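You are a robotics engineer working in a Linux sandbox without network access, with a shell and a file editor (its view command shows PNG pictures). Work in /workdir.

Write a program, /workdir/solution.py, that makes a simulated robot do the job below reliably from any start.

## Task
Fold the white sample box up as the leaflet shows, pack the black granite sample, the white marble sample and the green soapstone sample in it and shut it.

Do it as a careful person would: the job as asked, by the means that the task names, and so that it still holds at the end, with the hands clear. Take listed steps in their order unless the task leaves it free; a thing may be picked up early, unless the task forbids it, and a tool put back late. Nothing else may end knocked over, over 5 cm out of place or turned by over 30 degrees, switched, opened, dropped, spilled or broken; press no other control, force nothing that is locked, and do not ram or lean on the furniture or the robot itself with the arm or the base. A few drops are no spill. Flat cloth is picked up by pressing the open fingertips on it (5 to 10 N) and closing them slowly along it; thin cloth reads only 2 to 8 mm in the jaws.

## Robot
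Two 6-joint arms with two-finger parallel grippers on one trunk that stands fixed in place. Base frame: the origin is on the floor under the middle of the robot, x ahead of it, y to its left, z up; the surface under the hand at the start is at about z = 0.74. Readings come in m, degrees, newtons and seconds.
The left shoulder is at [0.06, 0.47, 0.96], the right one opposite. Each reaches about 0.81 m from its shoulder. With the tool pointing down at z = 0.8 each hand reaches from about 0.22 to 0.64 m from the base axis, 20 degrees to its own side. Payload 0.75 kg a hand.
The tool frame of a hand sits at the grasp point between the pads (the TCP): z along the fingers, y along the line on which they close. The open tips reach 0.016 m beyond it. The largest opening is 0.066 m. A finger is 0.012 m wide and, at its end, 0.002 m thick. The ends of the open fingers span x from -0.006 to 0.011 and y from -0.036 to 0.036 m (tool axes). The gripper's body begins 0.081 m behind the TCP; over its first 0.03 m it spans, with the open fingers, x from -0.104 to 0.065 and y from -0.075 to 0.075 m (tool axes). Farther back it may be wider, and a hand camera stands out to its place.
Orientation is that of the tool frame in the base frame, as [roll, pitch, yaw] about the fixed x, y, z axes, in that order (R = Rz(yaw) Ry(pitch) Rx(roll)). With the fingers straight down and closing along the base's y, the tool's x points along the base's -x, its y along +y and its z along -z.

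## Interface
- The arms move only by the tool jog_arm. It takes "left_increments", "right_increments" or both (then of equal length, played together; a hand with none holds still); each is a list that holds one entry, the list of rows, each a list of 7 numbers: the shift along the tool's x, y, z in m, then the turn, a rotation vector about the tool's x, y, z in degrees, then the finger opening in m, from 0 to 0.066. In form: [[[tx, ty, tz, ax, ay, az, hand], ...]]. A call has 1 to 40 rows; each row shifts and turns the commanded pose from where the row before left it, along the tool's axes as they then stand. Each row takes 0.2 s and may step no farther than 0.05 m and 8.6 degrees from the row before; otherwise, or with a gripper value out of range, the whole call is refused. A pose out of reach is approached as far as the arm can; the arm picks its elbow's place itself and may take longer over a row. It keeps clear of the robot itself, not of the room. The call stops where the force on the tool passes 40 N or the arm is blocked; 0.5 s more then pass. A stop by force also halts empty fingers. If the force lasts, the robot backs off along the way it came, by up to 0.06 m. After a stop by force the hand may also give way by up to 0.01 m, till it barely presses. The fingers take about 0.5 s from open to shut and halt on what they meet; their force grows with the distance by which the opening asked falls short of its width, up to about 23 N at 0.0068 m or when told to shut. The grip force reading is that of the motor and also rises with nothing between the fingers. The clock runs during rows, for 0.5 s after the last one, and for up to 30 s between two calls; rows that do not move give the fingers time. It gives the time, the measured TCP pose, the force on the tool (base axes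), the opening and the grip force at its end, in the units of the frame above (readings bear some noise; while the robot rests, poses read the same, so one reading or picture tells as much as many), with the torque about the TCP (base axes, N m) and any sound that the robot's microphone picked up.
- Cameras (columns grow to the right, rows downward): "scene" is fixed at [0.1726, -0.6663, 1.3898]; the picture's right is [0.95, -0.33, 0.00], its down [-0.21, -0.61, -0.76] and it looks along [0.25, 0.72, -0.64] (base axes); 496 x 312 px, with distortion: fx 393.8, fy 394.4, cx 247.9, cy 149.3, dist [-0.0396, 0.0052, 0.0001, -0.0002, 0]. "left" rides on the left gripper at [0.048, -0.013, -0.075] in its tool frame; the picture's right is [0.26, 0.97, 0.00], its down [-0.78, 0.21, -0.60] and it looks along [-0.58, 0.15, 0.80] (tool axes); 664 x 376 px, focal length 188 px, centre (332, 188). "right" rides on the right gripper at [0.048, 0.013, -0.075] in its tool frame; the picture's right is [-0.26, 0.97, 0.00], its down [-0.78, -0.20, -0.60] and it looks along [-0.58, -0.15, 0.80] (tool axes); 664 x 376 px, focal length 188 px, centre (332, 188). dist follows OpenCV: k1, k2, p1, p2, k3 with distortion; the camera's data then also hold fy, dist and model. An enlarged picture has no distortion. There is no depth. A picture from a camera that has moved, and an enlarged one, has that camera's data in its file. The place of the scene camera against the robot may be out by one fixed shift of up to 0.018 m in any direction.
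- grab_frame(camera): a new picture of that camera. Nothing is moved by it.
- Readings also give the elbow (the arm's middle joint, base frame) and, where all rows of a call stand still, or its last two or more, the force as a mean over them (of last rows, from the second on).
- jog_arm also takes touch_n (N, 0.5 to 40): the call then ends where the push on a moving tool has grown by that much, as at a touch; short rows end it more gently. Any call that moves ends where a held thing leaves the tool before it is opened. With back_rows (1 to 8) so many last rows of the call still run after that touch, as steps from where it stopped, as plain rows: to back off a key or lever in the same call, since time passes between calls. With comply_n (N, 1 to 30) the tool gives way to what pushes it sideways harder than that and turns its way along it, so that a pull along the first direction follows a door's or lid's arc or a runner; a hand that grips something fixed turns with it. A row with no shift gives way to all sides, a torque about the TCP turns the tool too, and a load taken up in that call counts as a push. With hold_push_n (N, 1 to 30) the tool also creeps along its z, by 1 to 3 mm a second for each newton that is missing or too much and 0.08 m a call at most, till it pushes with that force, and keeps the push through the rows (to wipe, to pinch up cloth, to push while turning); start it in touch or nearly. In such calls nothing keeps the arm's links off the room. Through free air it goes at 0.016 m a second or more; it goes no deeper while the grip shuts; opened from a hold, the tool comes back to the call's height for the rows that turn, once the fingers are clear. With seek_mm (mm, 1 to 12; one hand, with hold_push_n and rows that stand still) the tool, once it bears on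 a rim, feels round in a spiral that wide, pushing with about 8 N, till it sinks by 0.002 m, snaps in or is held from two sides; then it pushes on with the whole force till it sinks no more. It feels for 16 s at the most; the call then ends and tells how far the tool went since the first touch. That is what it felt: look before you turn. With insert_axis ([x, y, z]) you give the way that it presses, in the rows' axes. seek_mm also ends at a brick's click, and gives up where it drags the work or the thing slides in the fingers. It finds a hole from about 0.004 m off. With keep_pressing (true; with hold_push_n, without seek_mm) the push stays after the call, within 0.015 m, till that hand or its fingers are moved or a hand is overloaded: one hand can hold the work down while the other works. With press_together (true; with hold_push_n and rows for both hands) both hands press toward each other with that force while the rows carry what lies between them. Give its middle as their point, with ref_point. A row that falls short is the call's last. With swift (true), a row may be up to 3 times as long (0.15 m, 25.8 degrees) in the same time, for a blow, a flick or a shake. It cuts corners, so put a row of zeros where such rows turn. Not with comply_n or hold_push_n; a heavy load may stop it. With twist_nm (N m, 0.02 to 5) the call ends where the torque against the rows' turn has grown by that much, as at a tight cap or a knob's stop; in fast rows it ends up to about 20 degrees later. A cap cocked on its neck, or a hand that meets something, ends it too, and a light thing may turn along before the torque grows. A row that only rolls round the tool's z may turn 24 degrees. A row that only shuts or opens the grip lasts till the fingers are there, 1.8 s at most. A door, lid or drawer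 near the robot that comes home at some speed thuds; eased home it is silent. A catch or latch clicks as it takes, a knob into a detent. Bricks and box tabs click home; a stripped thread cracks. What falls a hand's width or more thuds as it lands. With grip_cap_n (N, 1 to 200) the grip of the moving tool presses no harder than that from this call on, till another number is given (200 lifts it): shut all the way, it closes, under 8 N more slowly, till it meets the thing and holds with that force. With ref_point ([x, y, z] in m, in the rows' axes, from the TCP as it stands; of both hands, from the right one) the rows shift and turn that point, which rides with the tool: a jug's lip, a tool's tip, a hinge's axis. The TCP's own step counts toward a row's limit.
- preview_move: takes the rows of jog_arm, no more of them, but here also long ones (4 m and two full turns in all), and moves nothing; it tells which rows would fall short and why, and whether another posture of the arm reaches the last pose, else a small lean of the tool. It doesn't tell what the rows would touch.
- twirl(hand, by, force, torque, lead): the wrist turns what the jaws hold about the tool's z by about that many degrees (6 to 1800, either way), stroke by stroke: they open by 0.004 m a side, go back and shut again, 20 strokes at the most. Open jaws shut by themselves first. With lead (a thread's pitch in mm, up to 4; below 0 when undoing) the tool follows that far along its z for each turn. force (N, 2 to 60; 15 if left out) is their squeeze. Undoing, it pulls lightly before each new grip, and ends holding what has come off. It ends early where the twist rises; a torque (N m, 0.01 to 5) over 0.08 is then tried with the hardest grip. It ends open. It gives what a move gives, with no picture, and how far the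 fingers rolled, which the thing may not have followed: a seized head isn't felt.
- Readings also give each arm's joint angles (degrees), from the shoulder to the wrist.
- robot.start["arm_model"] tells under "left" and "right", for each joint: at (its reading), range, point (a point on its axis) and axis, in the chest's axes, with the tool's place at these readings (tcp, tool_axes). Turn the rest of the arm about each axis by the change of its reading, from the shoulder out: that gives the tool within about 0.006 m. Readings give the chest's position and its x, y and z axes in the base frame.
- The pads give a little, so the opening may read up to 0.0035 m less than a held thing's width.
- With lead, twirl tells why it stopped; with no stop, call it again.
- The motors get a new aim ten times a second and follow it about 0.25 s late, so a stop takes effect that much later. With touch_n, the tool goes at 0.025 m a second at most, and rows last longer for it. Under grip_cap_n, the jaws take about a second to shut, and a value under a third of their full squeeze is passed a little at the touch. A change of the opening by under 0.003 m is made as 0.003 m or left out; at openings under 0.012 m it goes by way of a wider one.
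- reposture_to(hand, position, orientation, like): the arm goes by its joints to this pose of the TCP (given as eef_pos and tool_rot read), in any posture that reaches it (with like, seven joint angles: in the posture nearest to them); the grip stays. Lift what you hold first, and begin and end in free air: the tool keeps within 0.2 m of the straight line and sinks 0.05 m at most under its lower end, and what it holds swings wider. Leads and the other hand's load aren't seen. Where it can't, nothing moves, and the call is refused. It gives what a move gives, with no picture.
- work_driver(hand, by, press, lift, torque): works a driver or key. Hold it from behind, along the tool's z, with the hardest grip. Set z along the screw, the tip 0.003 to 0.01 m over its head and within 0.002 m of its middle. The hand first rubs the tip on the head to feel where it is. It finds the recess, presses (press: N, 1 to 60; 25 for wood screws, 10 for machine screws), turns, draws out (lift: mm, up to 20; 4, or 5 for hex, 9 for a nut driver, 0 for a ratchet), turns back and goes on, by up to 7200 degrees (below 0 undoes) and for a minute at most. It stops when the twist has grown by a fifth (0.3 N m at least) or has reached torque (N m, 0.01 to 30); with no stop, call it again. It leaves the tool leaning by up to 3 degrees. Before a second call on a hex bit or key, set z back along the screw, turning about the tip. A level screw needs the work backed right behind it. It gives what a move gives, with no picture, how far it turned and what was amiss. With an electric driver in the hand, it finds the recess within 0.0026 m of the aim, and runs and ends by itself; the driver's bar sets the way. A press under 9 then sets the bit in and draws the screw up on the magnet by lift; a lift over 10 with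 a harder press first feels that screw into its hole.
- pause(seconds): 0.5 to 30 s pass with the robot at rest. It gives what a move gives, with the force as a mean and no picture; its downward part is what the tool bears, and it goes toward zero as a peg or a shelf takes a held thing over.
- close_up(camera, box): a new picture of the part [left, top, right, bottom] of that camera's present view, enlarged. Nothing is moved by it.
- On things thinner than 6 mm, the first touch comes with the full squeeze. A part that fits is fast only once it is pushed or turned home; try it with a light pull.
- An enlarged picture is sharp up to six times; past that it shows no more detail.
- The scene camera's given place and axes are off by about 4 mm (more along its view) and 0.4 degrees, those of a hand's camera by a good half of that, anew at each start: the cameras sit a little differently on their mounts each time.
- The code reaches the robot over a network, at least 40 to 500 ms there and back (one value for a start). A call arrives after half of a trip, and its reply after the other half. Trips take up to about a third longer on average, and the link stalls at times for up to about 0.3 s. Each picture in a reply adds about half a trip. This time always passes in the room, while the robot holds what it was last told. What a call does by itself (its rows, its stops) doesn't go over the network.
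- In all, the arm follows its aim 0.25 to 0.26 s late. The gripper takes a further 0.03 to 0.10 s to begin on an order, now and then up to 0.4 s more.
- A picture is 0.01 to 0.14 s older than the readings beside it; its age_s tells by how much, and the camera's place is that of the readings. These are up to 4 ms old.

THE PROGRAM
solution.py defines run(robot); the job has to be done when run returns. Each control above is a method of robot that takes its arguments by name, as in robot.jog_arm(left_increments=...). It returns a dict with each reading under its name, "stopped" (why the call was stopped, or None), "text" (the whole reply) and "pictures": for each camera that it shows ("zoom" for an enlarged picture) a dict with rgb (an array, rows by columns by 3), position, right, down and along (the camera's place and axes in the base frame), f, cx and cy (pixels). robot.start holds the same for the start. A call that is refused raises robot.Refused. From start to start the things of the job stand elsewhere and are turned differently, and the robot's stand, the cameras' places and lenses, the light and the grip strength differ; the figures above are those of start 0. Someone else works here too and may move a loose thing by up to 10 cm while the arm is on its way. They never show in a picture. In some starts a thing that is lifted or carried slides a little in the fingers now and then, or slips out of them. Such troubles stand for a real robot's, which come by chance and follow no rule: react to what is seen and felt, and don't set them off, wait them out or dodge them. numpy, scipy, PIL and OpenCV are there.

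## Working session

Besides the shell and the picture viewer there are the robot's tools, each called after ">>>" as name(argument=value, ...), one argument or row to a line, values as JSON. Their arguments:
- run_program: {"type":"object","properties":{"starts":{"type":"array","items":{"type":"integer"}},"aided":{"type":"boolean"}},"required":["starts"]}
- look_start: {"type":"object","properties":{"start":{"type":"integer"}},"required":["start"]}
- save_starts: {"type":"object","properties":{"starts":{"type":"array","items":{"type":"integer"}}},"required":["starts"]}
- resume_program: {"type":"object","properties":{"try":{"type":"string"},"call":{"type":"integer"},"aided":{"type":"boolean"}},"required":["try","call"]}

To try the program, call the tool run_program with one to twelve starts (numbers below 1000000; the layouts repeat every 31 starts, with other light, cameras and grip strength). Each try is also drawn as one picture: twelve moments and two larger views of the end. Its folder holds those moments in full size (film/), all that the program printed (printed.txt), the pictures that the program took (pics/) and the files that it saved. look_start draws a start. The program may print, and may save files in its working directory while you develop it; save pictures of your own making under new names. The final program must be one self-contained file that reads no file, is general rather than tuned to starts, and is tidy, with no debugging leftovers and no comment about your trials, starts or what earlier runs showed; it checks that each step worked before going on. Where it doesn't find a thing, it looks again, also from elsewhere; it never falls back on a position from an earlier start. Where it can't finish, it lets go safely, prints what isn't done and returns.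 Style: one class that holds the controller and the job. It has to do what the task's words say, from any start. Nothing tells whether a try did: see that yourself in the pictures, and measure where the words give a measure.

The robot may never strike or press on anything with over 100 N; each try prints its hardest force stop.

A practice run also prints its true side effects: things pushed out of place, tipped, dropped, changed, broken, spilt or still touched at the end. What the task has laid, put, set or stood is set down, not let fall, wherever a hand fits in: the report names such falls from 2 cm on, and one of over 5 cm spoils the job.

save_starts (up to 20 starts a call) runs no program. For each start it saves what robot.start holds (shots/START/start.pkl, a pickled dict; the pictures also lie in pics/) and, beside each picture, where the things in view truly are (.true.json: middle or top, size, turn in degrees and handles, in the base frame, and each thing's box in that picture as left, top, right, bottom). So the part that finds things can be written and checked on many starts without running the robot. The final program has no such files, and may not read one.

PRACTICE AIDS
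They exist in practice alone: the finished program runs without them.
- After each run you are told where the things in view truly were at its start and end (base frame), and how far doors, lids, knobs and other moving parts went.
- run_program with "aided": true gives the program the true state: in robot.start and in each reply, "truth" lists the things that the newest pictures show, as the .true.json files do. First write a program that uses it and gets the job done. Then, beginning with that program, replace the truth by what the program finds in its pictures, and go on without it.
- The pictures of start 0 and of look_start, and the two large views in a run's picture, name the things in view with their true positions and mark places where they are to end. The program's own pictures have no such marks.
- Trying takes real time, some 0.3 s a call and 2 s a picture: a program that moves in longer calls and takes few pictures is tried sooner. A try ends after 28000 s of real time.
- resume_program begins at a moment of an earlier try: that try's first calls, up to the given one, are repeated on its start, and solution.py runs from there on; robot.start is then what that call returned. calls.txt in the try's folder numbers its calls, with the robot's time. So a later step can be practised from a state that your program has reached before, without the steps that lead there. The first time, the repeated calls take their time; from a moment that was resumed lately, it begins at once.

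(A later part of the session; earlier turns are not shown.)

```bash
cd /workdir && cat src/50_pack.py src/60_job.py
```

```text
    # ---------------------------------------------------------------- packing

    def grip_stroke(self, name, berth):
        """The ways to take a stone by its long faces and to set it down in a berth."""
        stone, ways, cost, tags = self.stones[name], [], [], []
        for lean, flip, end, y in itertools.product(range(-40, 41, 8), (1, -1), (1, -1), (0, 8, -8)):
            axes = turn(EY * lean * DEG) @ np.c_[-flip * EX, flip * EY, -EZ]
            grip = self.poses_at(np.array([0, 0, -2 * MM]), axes)
            taken = stone @ grip
            placed = self.box() @ frame(turn(EZ * end * np.pi / 2), (berth * MM, y * MM, CARD + STONE[2] / 2)) @ grip
            ways.append([raised(taken, 0.06), taken, raised(taken, CARRY), raised(placed, CARRY), placed, raised(placed, 0.06)])
            cost.append((0.1 * abs(lean) + 0.2 * abs(y)) * MM)
            tags.append((lean, flip, end, berth, y))
        return dict(ways=np.array(ways), cost=np.array(cost), gaps=[OPEN, OPEN, 0.05, 0.05, 0.054, 0.054], folds=[{}] * 6,
                    touched=(name, *self.packed), fixed=3, tags=tags)

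    def take_contents_along(self):
        self.stones.update({name: self.box() @ inside for name, inside in self.packed.items()})

    def berth_for(self, name):
        """The berth for a stone that suits it and the stones that are still to come."""
        waiting = [name] + [other for other in self.stones if other != name and other not in self.packed]
        free = [berth for berth in BERTHS if all(abs(berth - inside[0, 3] / MM) > 50 for inside in self.packed.values())]
        if len(free) < len(waiting):
            raise Trouble(f"there is no room in the box for the {STONES[name]}")
        merit = {}
        for stone, berth in itertools.product(waiting, free):
            stroke = self.grip_stroke(stone, berth)
            room = np.array([self.reach(hand, stroke["ways"]) for hand in HANDS])
            merit[stone, berth] = np.max(np.minimum(room, AMPLE) - stroke["cost"] - 0.02 * (room < 0))
        return max(itertools.permutations(free, len(waiting)),
                   key=lambda berths: sum(map(merit.get, zip(waiting, berths))) + 1 * MM * (berths[0] == 0))[0]

    def pack(self, name):
        """Carries a stone into a free berth of the box and sets it down there."""
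        if name not in self.stones:
            self.find_stone(name)
        hand, poses, _ = self.set_up(lambda: self.grip_stroke(name, self.berth_for(name)), stone=name)
        self.move(hand, poses[:2], 0.012, free=True)
        self.settle(hand, poses[1], 2 * MM)
        self.move(hand, [poses[1]] * 3, gap=[0.058, 0.05, 0.03])
        self.set_gap(hand, 0.03)
        grip, berth = np.linalg.inv(poses[1]) @ self.stones[name], np.linalg.inv(self.box()) @ poses[4]

        def carry_along(path, step, push=STONE_WEIGHT * EZ):
            try:
                if self.holds_stone(hand):
                    self.move(hand, path, step, push=push)
            finally:
                self.stones[name] = self.tool(hand) @ grip
            if not self.holds_stone(hand):
                raise Upset(f"the {STONES[name]} is not in the hand")

        carry_along(poses[2], 0.012)
        q = self.readings_for(hand, poses[2:4])[0]
        way = [self.true_chain(hand, q[0] + share * (q[1] - q[0]))[0] for share in np.linspace(0, 1, 7)[1:]]
        carry_along([frame(turn(EZ * np.arctan2(*(pose[:3, :3] @ poses[2, :3, :3].T)[[1, 0], 0])) @ poses[2, :3, :3],
                           (*pose[:2, 3], poses[3, 2, 3])) for pose in way], 0.025)
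        self.doubt_box(1 * MM, 0.3 * DEG)
        if self.confirm(self.take(hand)) is None:
            self.survey(OTHER[hand], moved=True)
            self.park(OTHER[hand])
        down = self.box() @ berth
        carry_along([raised(down, CARRY), raised(down, 22 * MM)], 0.01)
        aside = self.miss(hand, raised(down, 22 * MM)) * (1, 1, 0)
        down = frame(origin=-0.7 * aside) @ down
        carry_along([raised(down, 8 * MM), down, raised(down, -1 * MM)], 0.004, np.outer([STONE_WEIGHT, STONE_WEIGHT, -4], EZ))
        self.set_gap(hand, 0.054)
        self.stones[name] = self.box() @ berth @ grip
        self.move(hand, raised(down, 0.07), 0.012)
        self.set_gap(hand, OPEN)
        if not self.spot_stone(self.take(hand), name, 0.02) and name != "white":
            self.find_stone(name)
        inside = np.linalg.inv(self.box()) @ self.stones[name]
        if abs(inside[0, 3]) < 0.095 and abs(inside[1, 3]) < 0.055:
            self.packed[name] = inside

    def holds_stone(self, hand):
        return self.grips(hand) and abs(self.opening(hand) - STONE[1]) < 6 * MM

    # ---------------------------------------------------------------- the lid

    def flap_stroke(self):
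        """The fingers take the standing flap and lift the lid by it."""
        first, flap = self.fold("back"), self.fold("flap")
        schedule = [dict(back=angle) for angle in np.linspace(first, 72, 7)]
        ways, cost, tags = [], [], []
        for bend, give in ((0, 0.15), (18, 0.15), (18, 0.5)):
            panels = np.array([self.crease("flap", dict(folds, flap=flap + bend - give * (folds["back"] - first)))
                               for folds in schedule])
            for along, lean, flip in itertools.product((0, 25, -25, 50, -50), range(-45, 46, 9), (1, -1)):
                grip = self.poses_at(np.array([15, along, 0]) * MM, turn(EZ * lean * DEG) @ np.c_[flip * EY, -flip * EZ, -EX])
                back = frame(origin=0.045 * turn(EZ * lean * DEG) @ EX)
                ways.append([panels[0] @ back @ grip, *(panels @ grip), panels[-1] @ back @ grip])
                cost.append((0.05 * abs(lean) + 0.04 * abs(along) + 0.05 * bend + 2 * give) * MM)
                tags.append((along, lean, flip, bend, give))
        return dict(ways=np.array(ways), cost=np.array(cost), gaps=[0.04, 0.04] + [0.003] * 6 + [0.04], tags=tags,
                    folds=schedule[:1] + schedule + schedule[-1:], touched=("flap",), holds=[(x, -68, 48) for x in (0, 40, -40)])

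    def lift_lid(self):
        """Bends the back wall up by the lid, so that a finger fits under the lid from then on."""
        hand, poses, stroke = self.set_up(self.flap_stroke)
        with self.stroke_by(hand, dict(back=18, lid=2, flap=self.fold("flap"))):
            self.move(hand, poses[1], 0.01, free=True)
            self.move(hand, [poses[1]] * 3, gap=[0.025, 0.01, 0.0])
            self.sweep_through(hand, poses[2:-1], [2 * EZ] * (len(poses) - 3), 0.012)
            self.set_gap(hand, 0.04)
            self.move(hand, poses[-1], 0.015)

    def lid_stroke(self):
        """The shut fingers push the lid up from behind and over, until the flap hangs just above the front wall."""
        back, lid = self.fold("back"), self.fold("lid")
        schedule = [dict(back=angle, lid=lid) for angle in self.sweep(back, 90)]
        schedule += [dict(back=90, lid=angle) for angle in np.linspace(lid, max(lid, 42), 6)[1:]]
        axes = self.attitudes(72, 12)
        axes = axes[axes[:, :, 2] @ self.box()[:3, 1] < -0.3]
        points = np.array([(np.interp(folds["back"] + folds["lid"], (30, 70, 130), (0.122, 0.108, LID_LEVER)), 0)
                           for folds in schedule])
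        stroke = self.poke_stroke("lid", schedule + [dict(back=90, lid=70), dict(back=90, lid=90)], np.r_[points, points[[-1, -1]]], axes)
        ways = stroke["ways"][:, :-2]
        ways[:, 0] = ways[:, 1]
        ways[:, 0, :3, 3] += 0.035 * self.box()[:3, 1]
        count = len(schedule) + 2
        return dict(stroke, ways=ways, gaps=stroke["gaps"][:count], folds=stroke["folds"][:count], touched=("lid", "flap"),
                    cost=10 * MM * np.abs(axes[:, :, 2] @ self.box()[:3, 1] + 0.75) + 5 * MM * np.abs(axes[:, :, 2] @ self.box()[:3, 0]),
                    holds=[(x, -68, 48) for x in (0, 40, -40)])

    def cap_stroke(self, hand):
        """One open finger rides on the lid while the other swings the flap in and lets it go behind the front wall.

        Each key: the lid's slope and the flap's fold, where the riding finger is along and above the lid, the roll of
        the hand against the lid, and its opening.
        """
        flap = self.fold("flap")
        first = np.interp(flap, (20, 57), (123, 115))
        keys = np.array([(23, flap, first, 35, 32, 46), (23, flap, first, 5, 32, 46), (22, flap, first, 0, 32, 46),
                         (22, 70, 105, 0, 32, 46), (22, 90, 96, 0, 32, 46), (21, 108, 88, 0, 32, 46),
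                         (17, 108, 88, 0, 32, 46), (12, 106, 89, 0, 32, 46), (11, 88, 91, 0, 23, 57), (10, 88, 93, 0, 8, 57),
                         (5, 86, 95, 0, 0, 30), (0, 86, 95, 0, 0, 30), (0, 86, 95, 60, 0, 30)])
        folds = [dict(back=86, lid=94 - slope, flap=angle) for slope, angle in keys[:, :2]]
        lids, gaps = np.array([self.crease("lid", fold) for fold in folds]), keys[:, 5] * MM
        rolls = Rotation.from_rotvec(np.outer(-keys[:, 4] * DEG, EY)).as_matrix()
        ways, cost, tags = [], [], []
        for along, lean, flip in itertools.product((0, 25, -25), range(-40, 41, 8), (1, -1)):
            points = np.c_[keys[:, 2], np.full(len(keys), along), -1.5 - keys[:, 3]] * MM
            axes = rolls @ turn(EX * lean * DEG) @ np.c_[-flip * EY, flip * EX, EZ]
            corner = TIP + EX * 4.5 * MM * np.clip(axes[-1, 2, 0] * 8, -1, 1) - np.outer(flip * gaps / 2, EY)
            ways.append(lids @ self.poses_at(points, axes, corner))
            cost.append((0.08 * abs(lean) + 0.05 * abs(along)) * MM)
            tags.append((along, lean, flip))
        return dict(ways=np.array(ways), cost=np.array(cost), gaps=gaps, folds=folds, touched=("lid", "flap"),
                    hands=[hand], held=3, tags=tags)

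    def shifted(self, poses, x, y, z):
        """Poses moved along the axes of the box (mm)."""
        return frame(origin=self.box()[:3, :3] @ (x, y, z) * MM) @ poses

    def shut(self):
        hand, poses, stroke = self.set_up(self.lid_stroke)
        flap = self.fold("flap")
        with self.stroke_by(OTHER[hand], dict(back=88, lid=93, flap=86), dict(back=52, lid=52, flap=flap),
                            dict(back=25, lid=10, flap=flap)):
            self.swing_lid(hand, poses, stroke)

    def swing_lid(self, hand, poses, stroke):
        """One hand pushes the lid over and then backs the box, while the other guides the flap in and presses it home."""
        self.move(hand, poses[1], 0.012, free=True)
        self.move(hand, poses[2:-2], 0.012, push=2 * np.array(stroke["pushes"][:-2]))
        if np.linalg.norm(self.miss(hand, poses[-3])) > 25 * MM:
            self.move(hand, poses[-4:-8:-1], 0.012)
            raise Upset("the lid does not give")
        guide, axes, inward = OTHER[hand], poses[:1, :3, :3], self.box()[:3, 1]
        trim = {h: np.zeros(3) for h in HANDS}

        def on_lid(angle, radius=LID_LEVER):
            return self.touch("lid", dict(back=89, lid=angle), np.array([radius, 0]), axes)[0][0]

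        def go(goals, pushes=None, step=0.005, gap=None):
            """Moves the hands, and trims their next moves by how far they ended above or below their goals."""
            self.move_both({h: frame(origin=trim[h]) @ pose for h, pose in goals.items()}, step, {guide: gap}, pushes)
            high = {h: self.miss(h, np.reshape(pose, (-1, 4, 4))[-1])[2] for h, pose in goals.items()}
            for h in goals:
                trim[h][2] = np.clip(trim[h][2] - 0.8 * high[h], -10 * MM, 12 * MM)
            return high

        self.expect("back", 90, 1)
        self.expect("lid", stroke["folds"][-1]["lid"], 3)
        (_, hold), self.holding = self.holding, None
        self.move(guide, [hold, raised(hold, 0.01), self.shifted(hold, 0, -50, 20)], 0.012)
        for angle in (52, 61, LID_AJAR + 2):
            go({hand: on_lid(angle)})
        self.expect("lid", LID_AJAR, 2)
        _, way, stroke = self.set_up(lambda: self.cap_stroke(guide))
        go({guide: way[1]})
        go({guide: way[2]})
        along = carry(np.linalg.inv(self.box()) @ way[2], TIP)[0] / MM
        stop = self.poses_at(self.spot(along, 75, 25), axes[0])
        self.move(hand, [raised(on_lid(LID_AJAR), 0.015), self.shifted(stop, 0, 12, 60), self.shifted(stop, 0, 12, 0), stop], 0.015)
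        force = 0
        for k, more in zip(range(3, 8), (2, 1.5, 1, 0, 0)):
            force += more
            go({guide: way[k]}, {guide: force * inward - 2 * EZ}, 0.003)
            force = np.clip(force - 0.3 * self.miss(guide, way[k]) @ inward / MM, 0, 12)
        for k in (8, 9):
            go({guide: way[k]}, {guide: -4 * EZ}, 0.003, stroke["gaps"][k])
        self.move(guide, way[10], 0.004, stroke["gaps"][10], -6 * EZ)
        for force in (5, 9, 13, 18):
            self.move(guide, [way[11]] * 2, 0.004, push=-force * EZ)
            if self.miss(guide, way[11])[2] < 0:
                break
        self.move(hand, [self.shifted(stop, 0, 20, 0), self.shifted(stop, 0, 40, 60)], 0.012)
        self.move(guide, [way[11], raised(way[11], 0.02)], 0.004)
        self.move(guide, raised(way[11], 0.1), 0.012)

    # ---------------------------------------------------------------- the job

    def work(self, *tasks):
        """Takes steps toward the first task that is not done, until all are.

        A task is what it is for, a test that is given the number of steps taken toward it, and the step, likewise.
        """
        taken = collections.Counter()
        while todo := [task for task in tasks if not task[1](taken[task[0]])]:
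            what, _, step = todo[0]
            if taken[what] == MOST_TRIES:
                raise Trouble(f"failed to {what}")
            log("==", what, taken[what])
            self.cramped, self.whim = self.cramped if taken[what] else [], 2 * MM * min(taken[what], 2)
            try:
                step(taken[what])
            except Upset as upset:
                log("UPSET", upset)
                self.recover()
            taken[what] += 1

    def folding(self, name, least, step, gauge=None):
        """The task of folding a panel until it rests beyond an angle; a little less will do after repeated tries."""
        return (f"fold the {name}", lambda tries: self.fold(gauge or name) > least - 2 * max(tries - 1, 0),
                lambda _: step(name))

    def free_hands(self):
        """Sets down or lets go of whatever the hands hold, and lifts them clear."""
        (holder, hold), self.holding = self.holding or (None, None), None
        if holder:
            with contextlib.suppress(Trouble):
                self.move(holder, [hold] * 2, push=-HOLD_DOWN * EZ)
        for hand in sorted(HANDS, key=lambda h: h == holder):
            with contextlib.suppress(Trouble):
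                if self.holds_stone(hand):
                    self.move(hand, raised(self.tool(hand), TABLE + 6 * MM - carry(self.tool(hand), TIP)[2]), 0.005, touch_n=10)
            with contextlib.suppress(Trouble):
                self.set_gap(hand, min(OPEN, self.opening(hand) + 0.012 * self.grips(hand)), grip_cap_n=200)
            with contextlib.suppress(Trouble):
                self.move(hand, raised(self.tool(hand), max(0.01, TABLE + 0.1 - carry(self.tool(hand), TIP)[2])), 0.012)

    def recover(self):
        """After a stroke went wrong: frees the hands and sees how things stand."""
        for _ in range(3):
            self.free_hands()
            for name, pose in self.stones.items():
                self.stones[name] = flat_frame(*pose[:2, 3], np.arctan2(pose[1, 0], pose[0, 0]), min(pose[2, 3], TABLE + 0.012))
            hand = min(HANDS, key=lambda h: np.linalg.norm(self.tool(h)[:2, 3] - self.box()[:2, 3]))
            with contextlib.suppress(Upset):
                return self.survey(hand)
        raise Trouble("the hands keep being stopped")

    def raise_panel(self, name):
        if self.edge_height(name) < 6 * MM:
            self.pinch(name)
        if self.edge_height(name) > 5 * MM:
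            self.hook(name)

    def raising_strokes(self, name):
        bent = dict(top=3, inner=7) if name == "inner" else {name: 12}
        return [self.supposing(bent, self.lift_stroke, name), self.pinch_stroke(name)]

    def preparing(self, strokes):
        """The task of sliding the box, once, to where the strokes that a function gives are easy."""
        return "place the box", lambda tries: tries > 0, lambda _: self.station(strokes())

    def raise_sides(self):
        def ease(name):
            return min(self.prospects(stroke, np.eye(4)[None])[0] for stroke in self.raising_strokes(name)) + self.crease(name)[0, 3]

        first, second = sorted(SIDES, key=ease, reverse=True)
        self.work(self.folding(first, 77, self.raise_panel))
        self.work(self.preparing(lambda: self.raising_strokes(second)), self.folding(second, 77, self.raise_panel))

    def fold_ears(self):
        self.work(self.preparing(lambda: [self.ear_stroke(name) for name in FRONT_EARS + BACK_EARS]),
                  *(self.folding(name, 68, self.poke) for name in FRONT_EARS + BACK_EARS))

    def lock_front(self):
        def tucked(_):
            return self.clicks > 0 or self.fold("front") > 80 and self.fold("top") + self.fold("inner") > 165

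        def click(tries):
            if tries and not self.clicks:
                self.reseat()
            self.press_tabs((0, 0, 60, -60, 0)[tries])

        self.work(self.folding("inner", 36, self.raise_panel, "front"),
                  ("tuck the inner wall down", tucked, lambda _: self.tuck()),
                  ("click the tabs home", lambda tries: tries > 0 and self.clicks >= 2 - (tries > 2), click))

    def crease_lid(self):
        self.work(*(self.folding(name, 88, self.poke) for name in BACK_EARS))
        self.work(self.preparing(lambda: [stroke for name in WINGS + ("flap",) for stroke in self.raising_strokes(name)]),
                  *(self.folding(name, 88, self.raise_panel) for name in WINGS), self.folding("flap", 40, self.raise_panel))

    def pack_stones(self):
        def closing_strokes():
            berths = zip(("green", "black", "white"), sorted(BERTHS, key=lambda berth: self.spot(berth, 0, 0)[0]))
            return [self.supposing(dict(back=17), self.lid_stroke), self.flap_stroke(),
                    self.cap_stroke(OTHER[self.lid_hand()]), *(self.grip_stroke(*pair) for pair in berths)]

        self.work(self.preparing(closing_strokes),
                  *((f"pack the {STONES[name]}", lambda _, name=name: name in self.packed,
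                     lambda _, name=name: self.pack(name)) for name in STONES))

    def shut_lid(self):
        self.work(("lift the lid", lambda _: self.fold("back") > 9, lambda _: self.lift_lid()),
                  ("shut the lid", lambda _: self.fold("back") > 80 and self.fold("back") + self.fold("lid") > 173,
                   lambda _: self.shut()))

    def stages(self):
        return [("find the things", self.find_everything), ("raise the sides", self.raise_sides),
                ("fold the ears in", self.fold_ears), ("lock the front wall", self.lock_front),
                ("fold the wings and the flap", self.crease_lid), ("pack the samples", self.pack_stones),
                ("shut the lid", self.shut_lid)]

    def run(self):
        stages = self.stages()
        try:
            while stages:
                stages[0][1]()
                del stages[0]
        except (Trouble, self.robot.Refused) as trouble:
            print(f"Not done: {', '.join(what for what, _ in stages)} ({trouble}).")
            self.free_hands()
        else:
            print("The box is folded, packed and shut.")
        for hand in HANDS:
            with contextlib.suppress(Trouble):
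                self.park(hand)
```

```bash
cd /workdir && (timeout 500 python3 tools/fake.py 12 > /tmp/o12.txt 2>&1 & timeout 500 python3 tools/fake.py 6 > /tmp/o6.txt 2>&1; wait); tail -5 /tmp/o12.txt /tmp/o6.txt
```

```text
tail: option used in invalid context -- 5
```

```bash
cd /workdir && tail -n 4 /tmp/o12.txt | cut -c1-300; tail -n 4 /tmp/o6.txt | cut -c1-300; cat tools/dev.py; cat tools/sum.sh
```

```text
The box is folded, packed and shut.
12 cpu 243 t 945 moves 3 drags 0 tight [-0.1, 0.5, 0.2, 1.5]
The box is folded, packed and shut.
6 cpu 232 t 916 moves 2 drags 0 tight [-1.6, 0.5, 0.2, 1.5]


import pickle
np.set_printoptions(precision=1, suppress=True, linewidth=200)
SHORT = {"front": "front wall", "top": "wall top", "inner": "inner wall", "back": "back wall", "lid": "lid", "flap": "lid flap"}
for _e, _w in (("R", "right"), ("L", "left")):
    SHORT.update({"side" + _e: _w + " side", "front ear" + _e: _w + " front ear", "back ear" + _e: _w + " back ear", "wing" + _e: _w + " lid wing"})


LOG = open("log.txt", "w")
def log(*a): print(*a, file=LOG, flush=True)


class Spy:
    def __init__(s, robot):
        s.r, s.start, s.Refused, s.n, s.truth, s.job, s.last = robot, robot.start, robot.Refused, 0, {}, None, {}
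        s.rec = []; s.keep(robot.start)
    def keep(s, r):
        s.fresh = set()
        for t in r.get("truth") or []:
            s.truth[t["name"]] = t; s.fresh.add(t["name"])
        if "t" in r: s.t = r["t"]
    def __getattr__(s, name):
        def call(**k):
            r = getattr(s.r, name)(**k); s.n += 1; s.keep(r)
            import sys
            f, who = sys._getframe(1), []
            while f and len(who) < 2:
                if f.f_code.co_name not in ("play", "move_both", "move", "sweep_through", "take", "run", "<module>", "<dictcomp>", "<listcomp>"): who.append((f.f_code.co_name, f.f_lineno))
                f = f.f_back
            o = f"{s.n} t{s.t:.0f} " + (f"{who[1][0]}:{who[1][1]} {who[0][0]}" if len(who) > 1 else "")
            j = s.job
            for h in HANDS:
                if h + "_increments" in k and j is not None:
                    back = np.linalg.inv(j.box()); q = j.solve(h, j.read_pose(r, h))[0]
                    tip = carry(back @ j.true_chain(h, q)[0], TIP); want = carry(back @ j.true_chain(h, j.goal[h])[0], TIP)
                    s.rec.append(dict(n=s.n, h=h, q=q, cmd=j.solve(h, j.command[h])[0], goal=j.goal[h].copy(), load=j.load[h].copy(), head=j.heading[h].copy(), band=j.band[h].copy(), F=r[h + "_wrist_force"], M=r[h + "_moment"], stopped=r["stopped"], gap=r[h + "_finger_gap"], grip=r[h + "_grip_force"]))
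                    fm = lambda v: ",".join("%.0f" % x for x in v)
                    o += f" {h[0].upper()} tip {fm(tip / MM)} miss {fm((tip - want) / MM)} F {fm(back[:3, :3] @ r[h + '_wrist_force'])} g{r[h + '_finger_gap'] / MM:.1f}"
            if "camera" in k: o += " " + k["camera"]
            now = {n: s.truth["white sample box " + w]["now"] for n, w in SHORT.items() if "white sample box " + w in s.fresh}
            o += "".join(f" {n}={v:.1f}" for n, v in now.items() if abs(v - s.last.get(n, 0)) > .8)
            s.last.update({n: v for n, v in now.items() if abs(v - s.last.get(n, 0)) > .8})
            b = s.truth.get("white sample box")
            if b and (b["centre"][:2], b["yaw"], b["tilt"]) != s.last.get("box"):
                s.last["box"] = (b["centre"][:2], b["yaw"], b["tilt"]); o += f" box {b['centre'][0] * 1e3:.0f},{b['centre'][1] * 1e3:.0f},{b['yaw'] % 360:.0f}" + (f" tilt{b['tilt']}" if b["tilt"] else "")
            extra = [l for l in r["text"].split("\n") if l and l != "taken" and not l.startswith(("left_", "right_", "chest", "t:", "stops so far", "left joints", "right joints"))]
            log(o, ("!! " + " | ".join(extra)[:200]) if extra else "")
            return r
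        return call


class Dev(Job):
    SKIP = ("robot", "views", "reply", "marks", "edges", "skin", "corners", "blind")
    def __init__(s, robot):
        s.views, s.marks, s.stage = [], {}, 0
        super().__init__(Spy(robot)); s.robot.job = s
    def true_folds(s):
        return {n: s.robot.truth["white sample box " + w]["now"] for n, w in SHORT.items() if "white sample box " + w in s.robot.fresh}
    def true_box(s):
        b = s.robot.truth.get("white sample box")
        return b and (b["centre"], b["yaw"], b["tilt"])
    def take(s, hand):
        p = s.robot.grab_frame(camera=hand)["pictures"][hand]
        import cv2
        s.views.append(dict(n=s.robot.n, view=dict({k: v for k, v in p.items() if k != "rgb"}, hand=hand, png=cv2.imencode(".png", p["rgb"])[1]), state=s.state.copy(), cov=s.cov.astype("f4"), truth=s.true_folds(), box=s.true_box(), joints=dict(s.joints), gaps={h: s.opening(h) for h in HANDS}, clicks=s.clicks, stones=dict(s.stones), leaflet=s.leaflet, tstones={n: s.robot.truth.get(w) for n, w in STONES.items()}))
        return s.prepare(hand, p)
    def errors(s):
        t = s.true_box()
        if not t: return np.zeros(3), {}
        e = np.r_[(s.state[BOX_AT:BOX_AT + 2] - t[0][:2]) / MM, (s.state[BOX_AT + 2] / DEG - t[1] + 180) % 360 - 180]
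        return e, {n: round(s.fold(n) - a) for n, a in s.true_folds().items() if abs(s.fold(n) - a) > 2.5}
    def observe(s, v, *a):
        a, b = super().observe(v, *a)
        log("   seen %d/%d" % ((a & b).sum(), a.sum()), "v%d" % (len(s.views) - 1), *s.errors())
        return a, b
    def fit_box(s, view, outcomes=({},), *a, **k):
        s.views[-1].setdefault("fit", (s.state.copy(), s.cov.astype("f4"), outcomes, a))
        return super().fit_box(view, outcomes, *a, **k)
    def spot_stone(s, view, name, within=None):
        ok = super().spot_stone(view, name, within); t = s.robot.truth.get(STONES[name])
        if t and ok: p = s.stones[name]; log("     stone err", (p[:3, 3] - t["centre"]) / MM, round((np.arctan2(p[1, 0], p[0, 0]) / DEG - t["yaw"]) % 180 - 90))
        return ok
    def survey(s, hand, *o, **k):
        super().survey(hand, *o, **k)
        e, f = s.errors(); f = {n: d for n, d in f.items() if abs(d) > 8 and not (n in FRONT_EARS and s.fold("top") > 30) and not (n in ("top", "inner") and abs(f.get("top", 0) + f.get("inner", 0)) < 8)}
        if FIX and (f or np.hypot(*e[:2]) > 15):
            log("FIX", e, f); print("FIX", s.robot.n, e, f)
            for n in f: s.expect(n, s.true_folds()[n], 1)
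            if np.hypot(*e[:2]) > 15: s.state[BOX_AT:BOX_AT + 3] -= e * (MM, MM, DEG); s.doubt_box(.002, .01)
        log("   folds", {n: round(s.fold(n)) for n in NAMES if abs(s.fold(n)) > 2})
    def work(s, *tasks):
        def marked(step):
            def go(tries):
                s.note(s.robot.pause(seconds=.5)); s.mark(); return step(tries)
            return go
        super().work(*[(a, b, marked(c)) for a, b, c in tasks])
    def mark(s):
        import zlib
        s.marks[str(s.robot.n)] = (s.robot.n, zlib.compress(pickle.dumps({k: v for k, v in s.__dict__.items() if k not in s.SKIP}))); log("MARK", s.robot.n)
    def stages(s):
        def staged(k, f):
            def go(): s.stage = k; f()
            return go
        return [(w, staged(k, f)) for k, (w, f) in enumerate(super().stages())][s.stage:LAST if s.robot.start["t"] > 1 or not RESUME else 9]
    def dump(s):
        pickle.dump(dict(start={k: v for k, v in s.robot.start.items()}, views=s.views, rec=s.robot.rec, marks=s.marks, wood=s.wood), open("log.pkl", "wb"))


def run(robot, kind=Dev):
    import base64, zlib, time
    if RESUME and robot.start["t"] > 1:
        job = kind.__new__(kind)
        saved = [(n, pickle.loads(zlib.decompress(base64.b64decode(b)))) for n, b in RESUME]
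        n, d = min(saved, key=lambda e: sum(np.abs(Job.read_pose(robot.start, h) - e[1]["command"][h]).sum() for h in HANDS))
        job.cramped, job.dice, job.whim = [], np.random.default_rng(0), 0.; job.__dict__.update(d)
        job.robot, job.views, job.marks, job.edges, job.skin, job.corners = Spy(robot), [], {}, job.model_edges(), job.model_skin(), job.model_corners()
        job.robot.n, job.reply, job.robot.job = n, robot.start, job
        job.blind = {h: job.finger_mask(dict(hand=h, grey=np.zeros((376, 664)), focal=188., centre=np.array([331.5, 187.5]))) for h in HANDS}
    else:
        job = kind(robot)
    try:
        job.run()
        job.robot.pause(seconds=5); job.robot.grab_frame(camera="scene"); log("END", job.true_folds(), "cpu %.0f" % time.process_time())
    finally:
        job.dump()
    return job
#!/bin/bash
# sum.sh RUN_START [from] [to]: tasks, stops, failed looks and fixes
r=$1; d=/workdir/runs/$(printf %03d ${r%_*})_start${r#*_}
awk -v a=${2:-0} -v b=${3:-99999} '$1+0>0{n=$1+0; t=$2} n>=a&&n<=b{ if($1=="=="){printf "%s %s %s\n",n,t,$0} else if($1=="seen"){split($2,p,"/"); if(p[1]<0.72*p[2]||$0~/: -?([89]|[0-9][0-9]+)[,}]/)print} else if($1=="station"){ s=$0; gsub(/[][]/," ",s); split(s,q," "); if(q[2]!=q[5])print} else if($0~/!!|FIX|END|stone err/)print}' $d/log.txt | sed -E "s/^([0-9]+) t[0-9]+ [a-zA-Z_<>]+:[0-9]+ /\1 /; s/ \(the readings.*//; s/stopped in row [0-9]+ \(([a-z]+) hand\): the/\1/; s/on the tool passed its limit //; s/  */ /g; s/'//g" | cut -c1-170 | awk '/ == /{sub(/ == (fold )?the /," "); printf "%s%s;", (p?" ":""), $0; p=1; next} {if(p)print ""; p=0; print} END{if(p)print ""}'
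```

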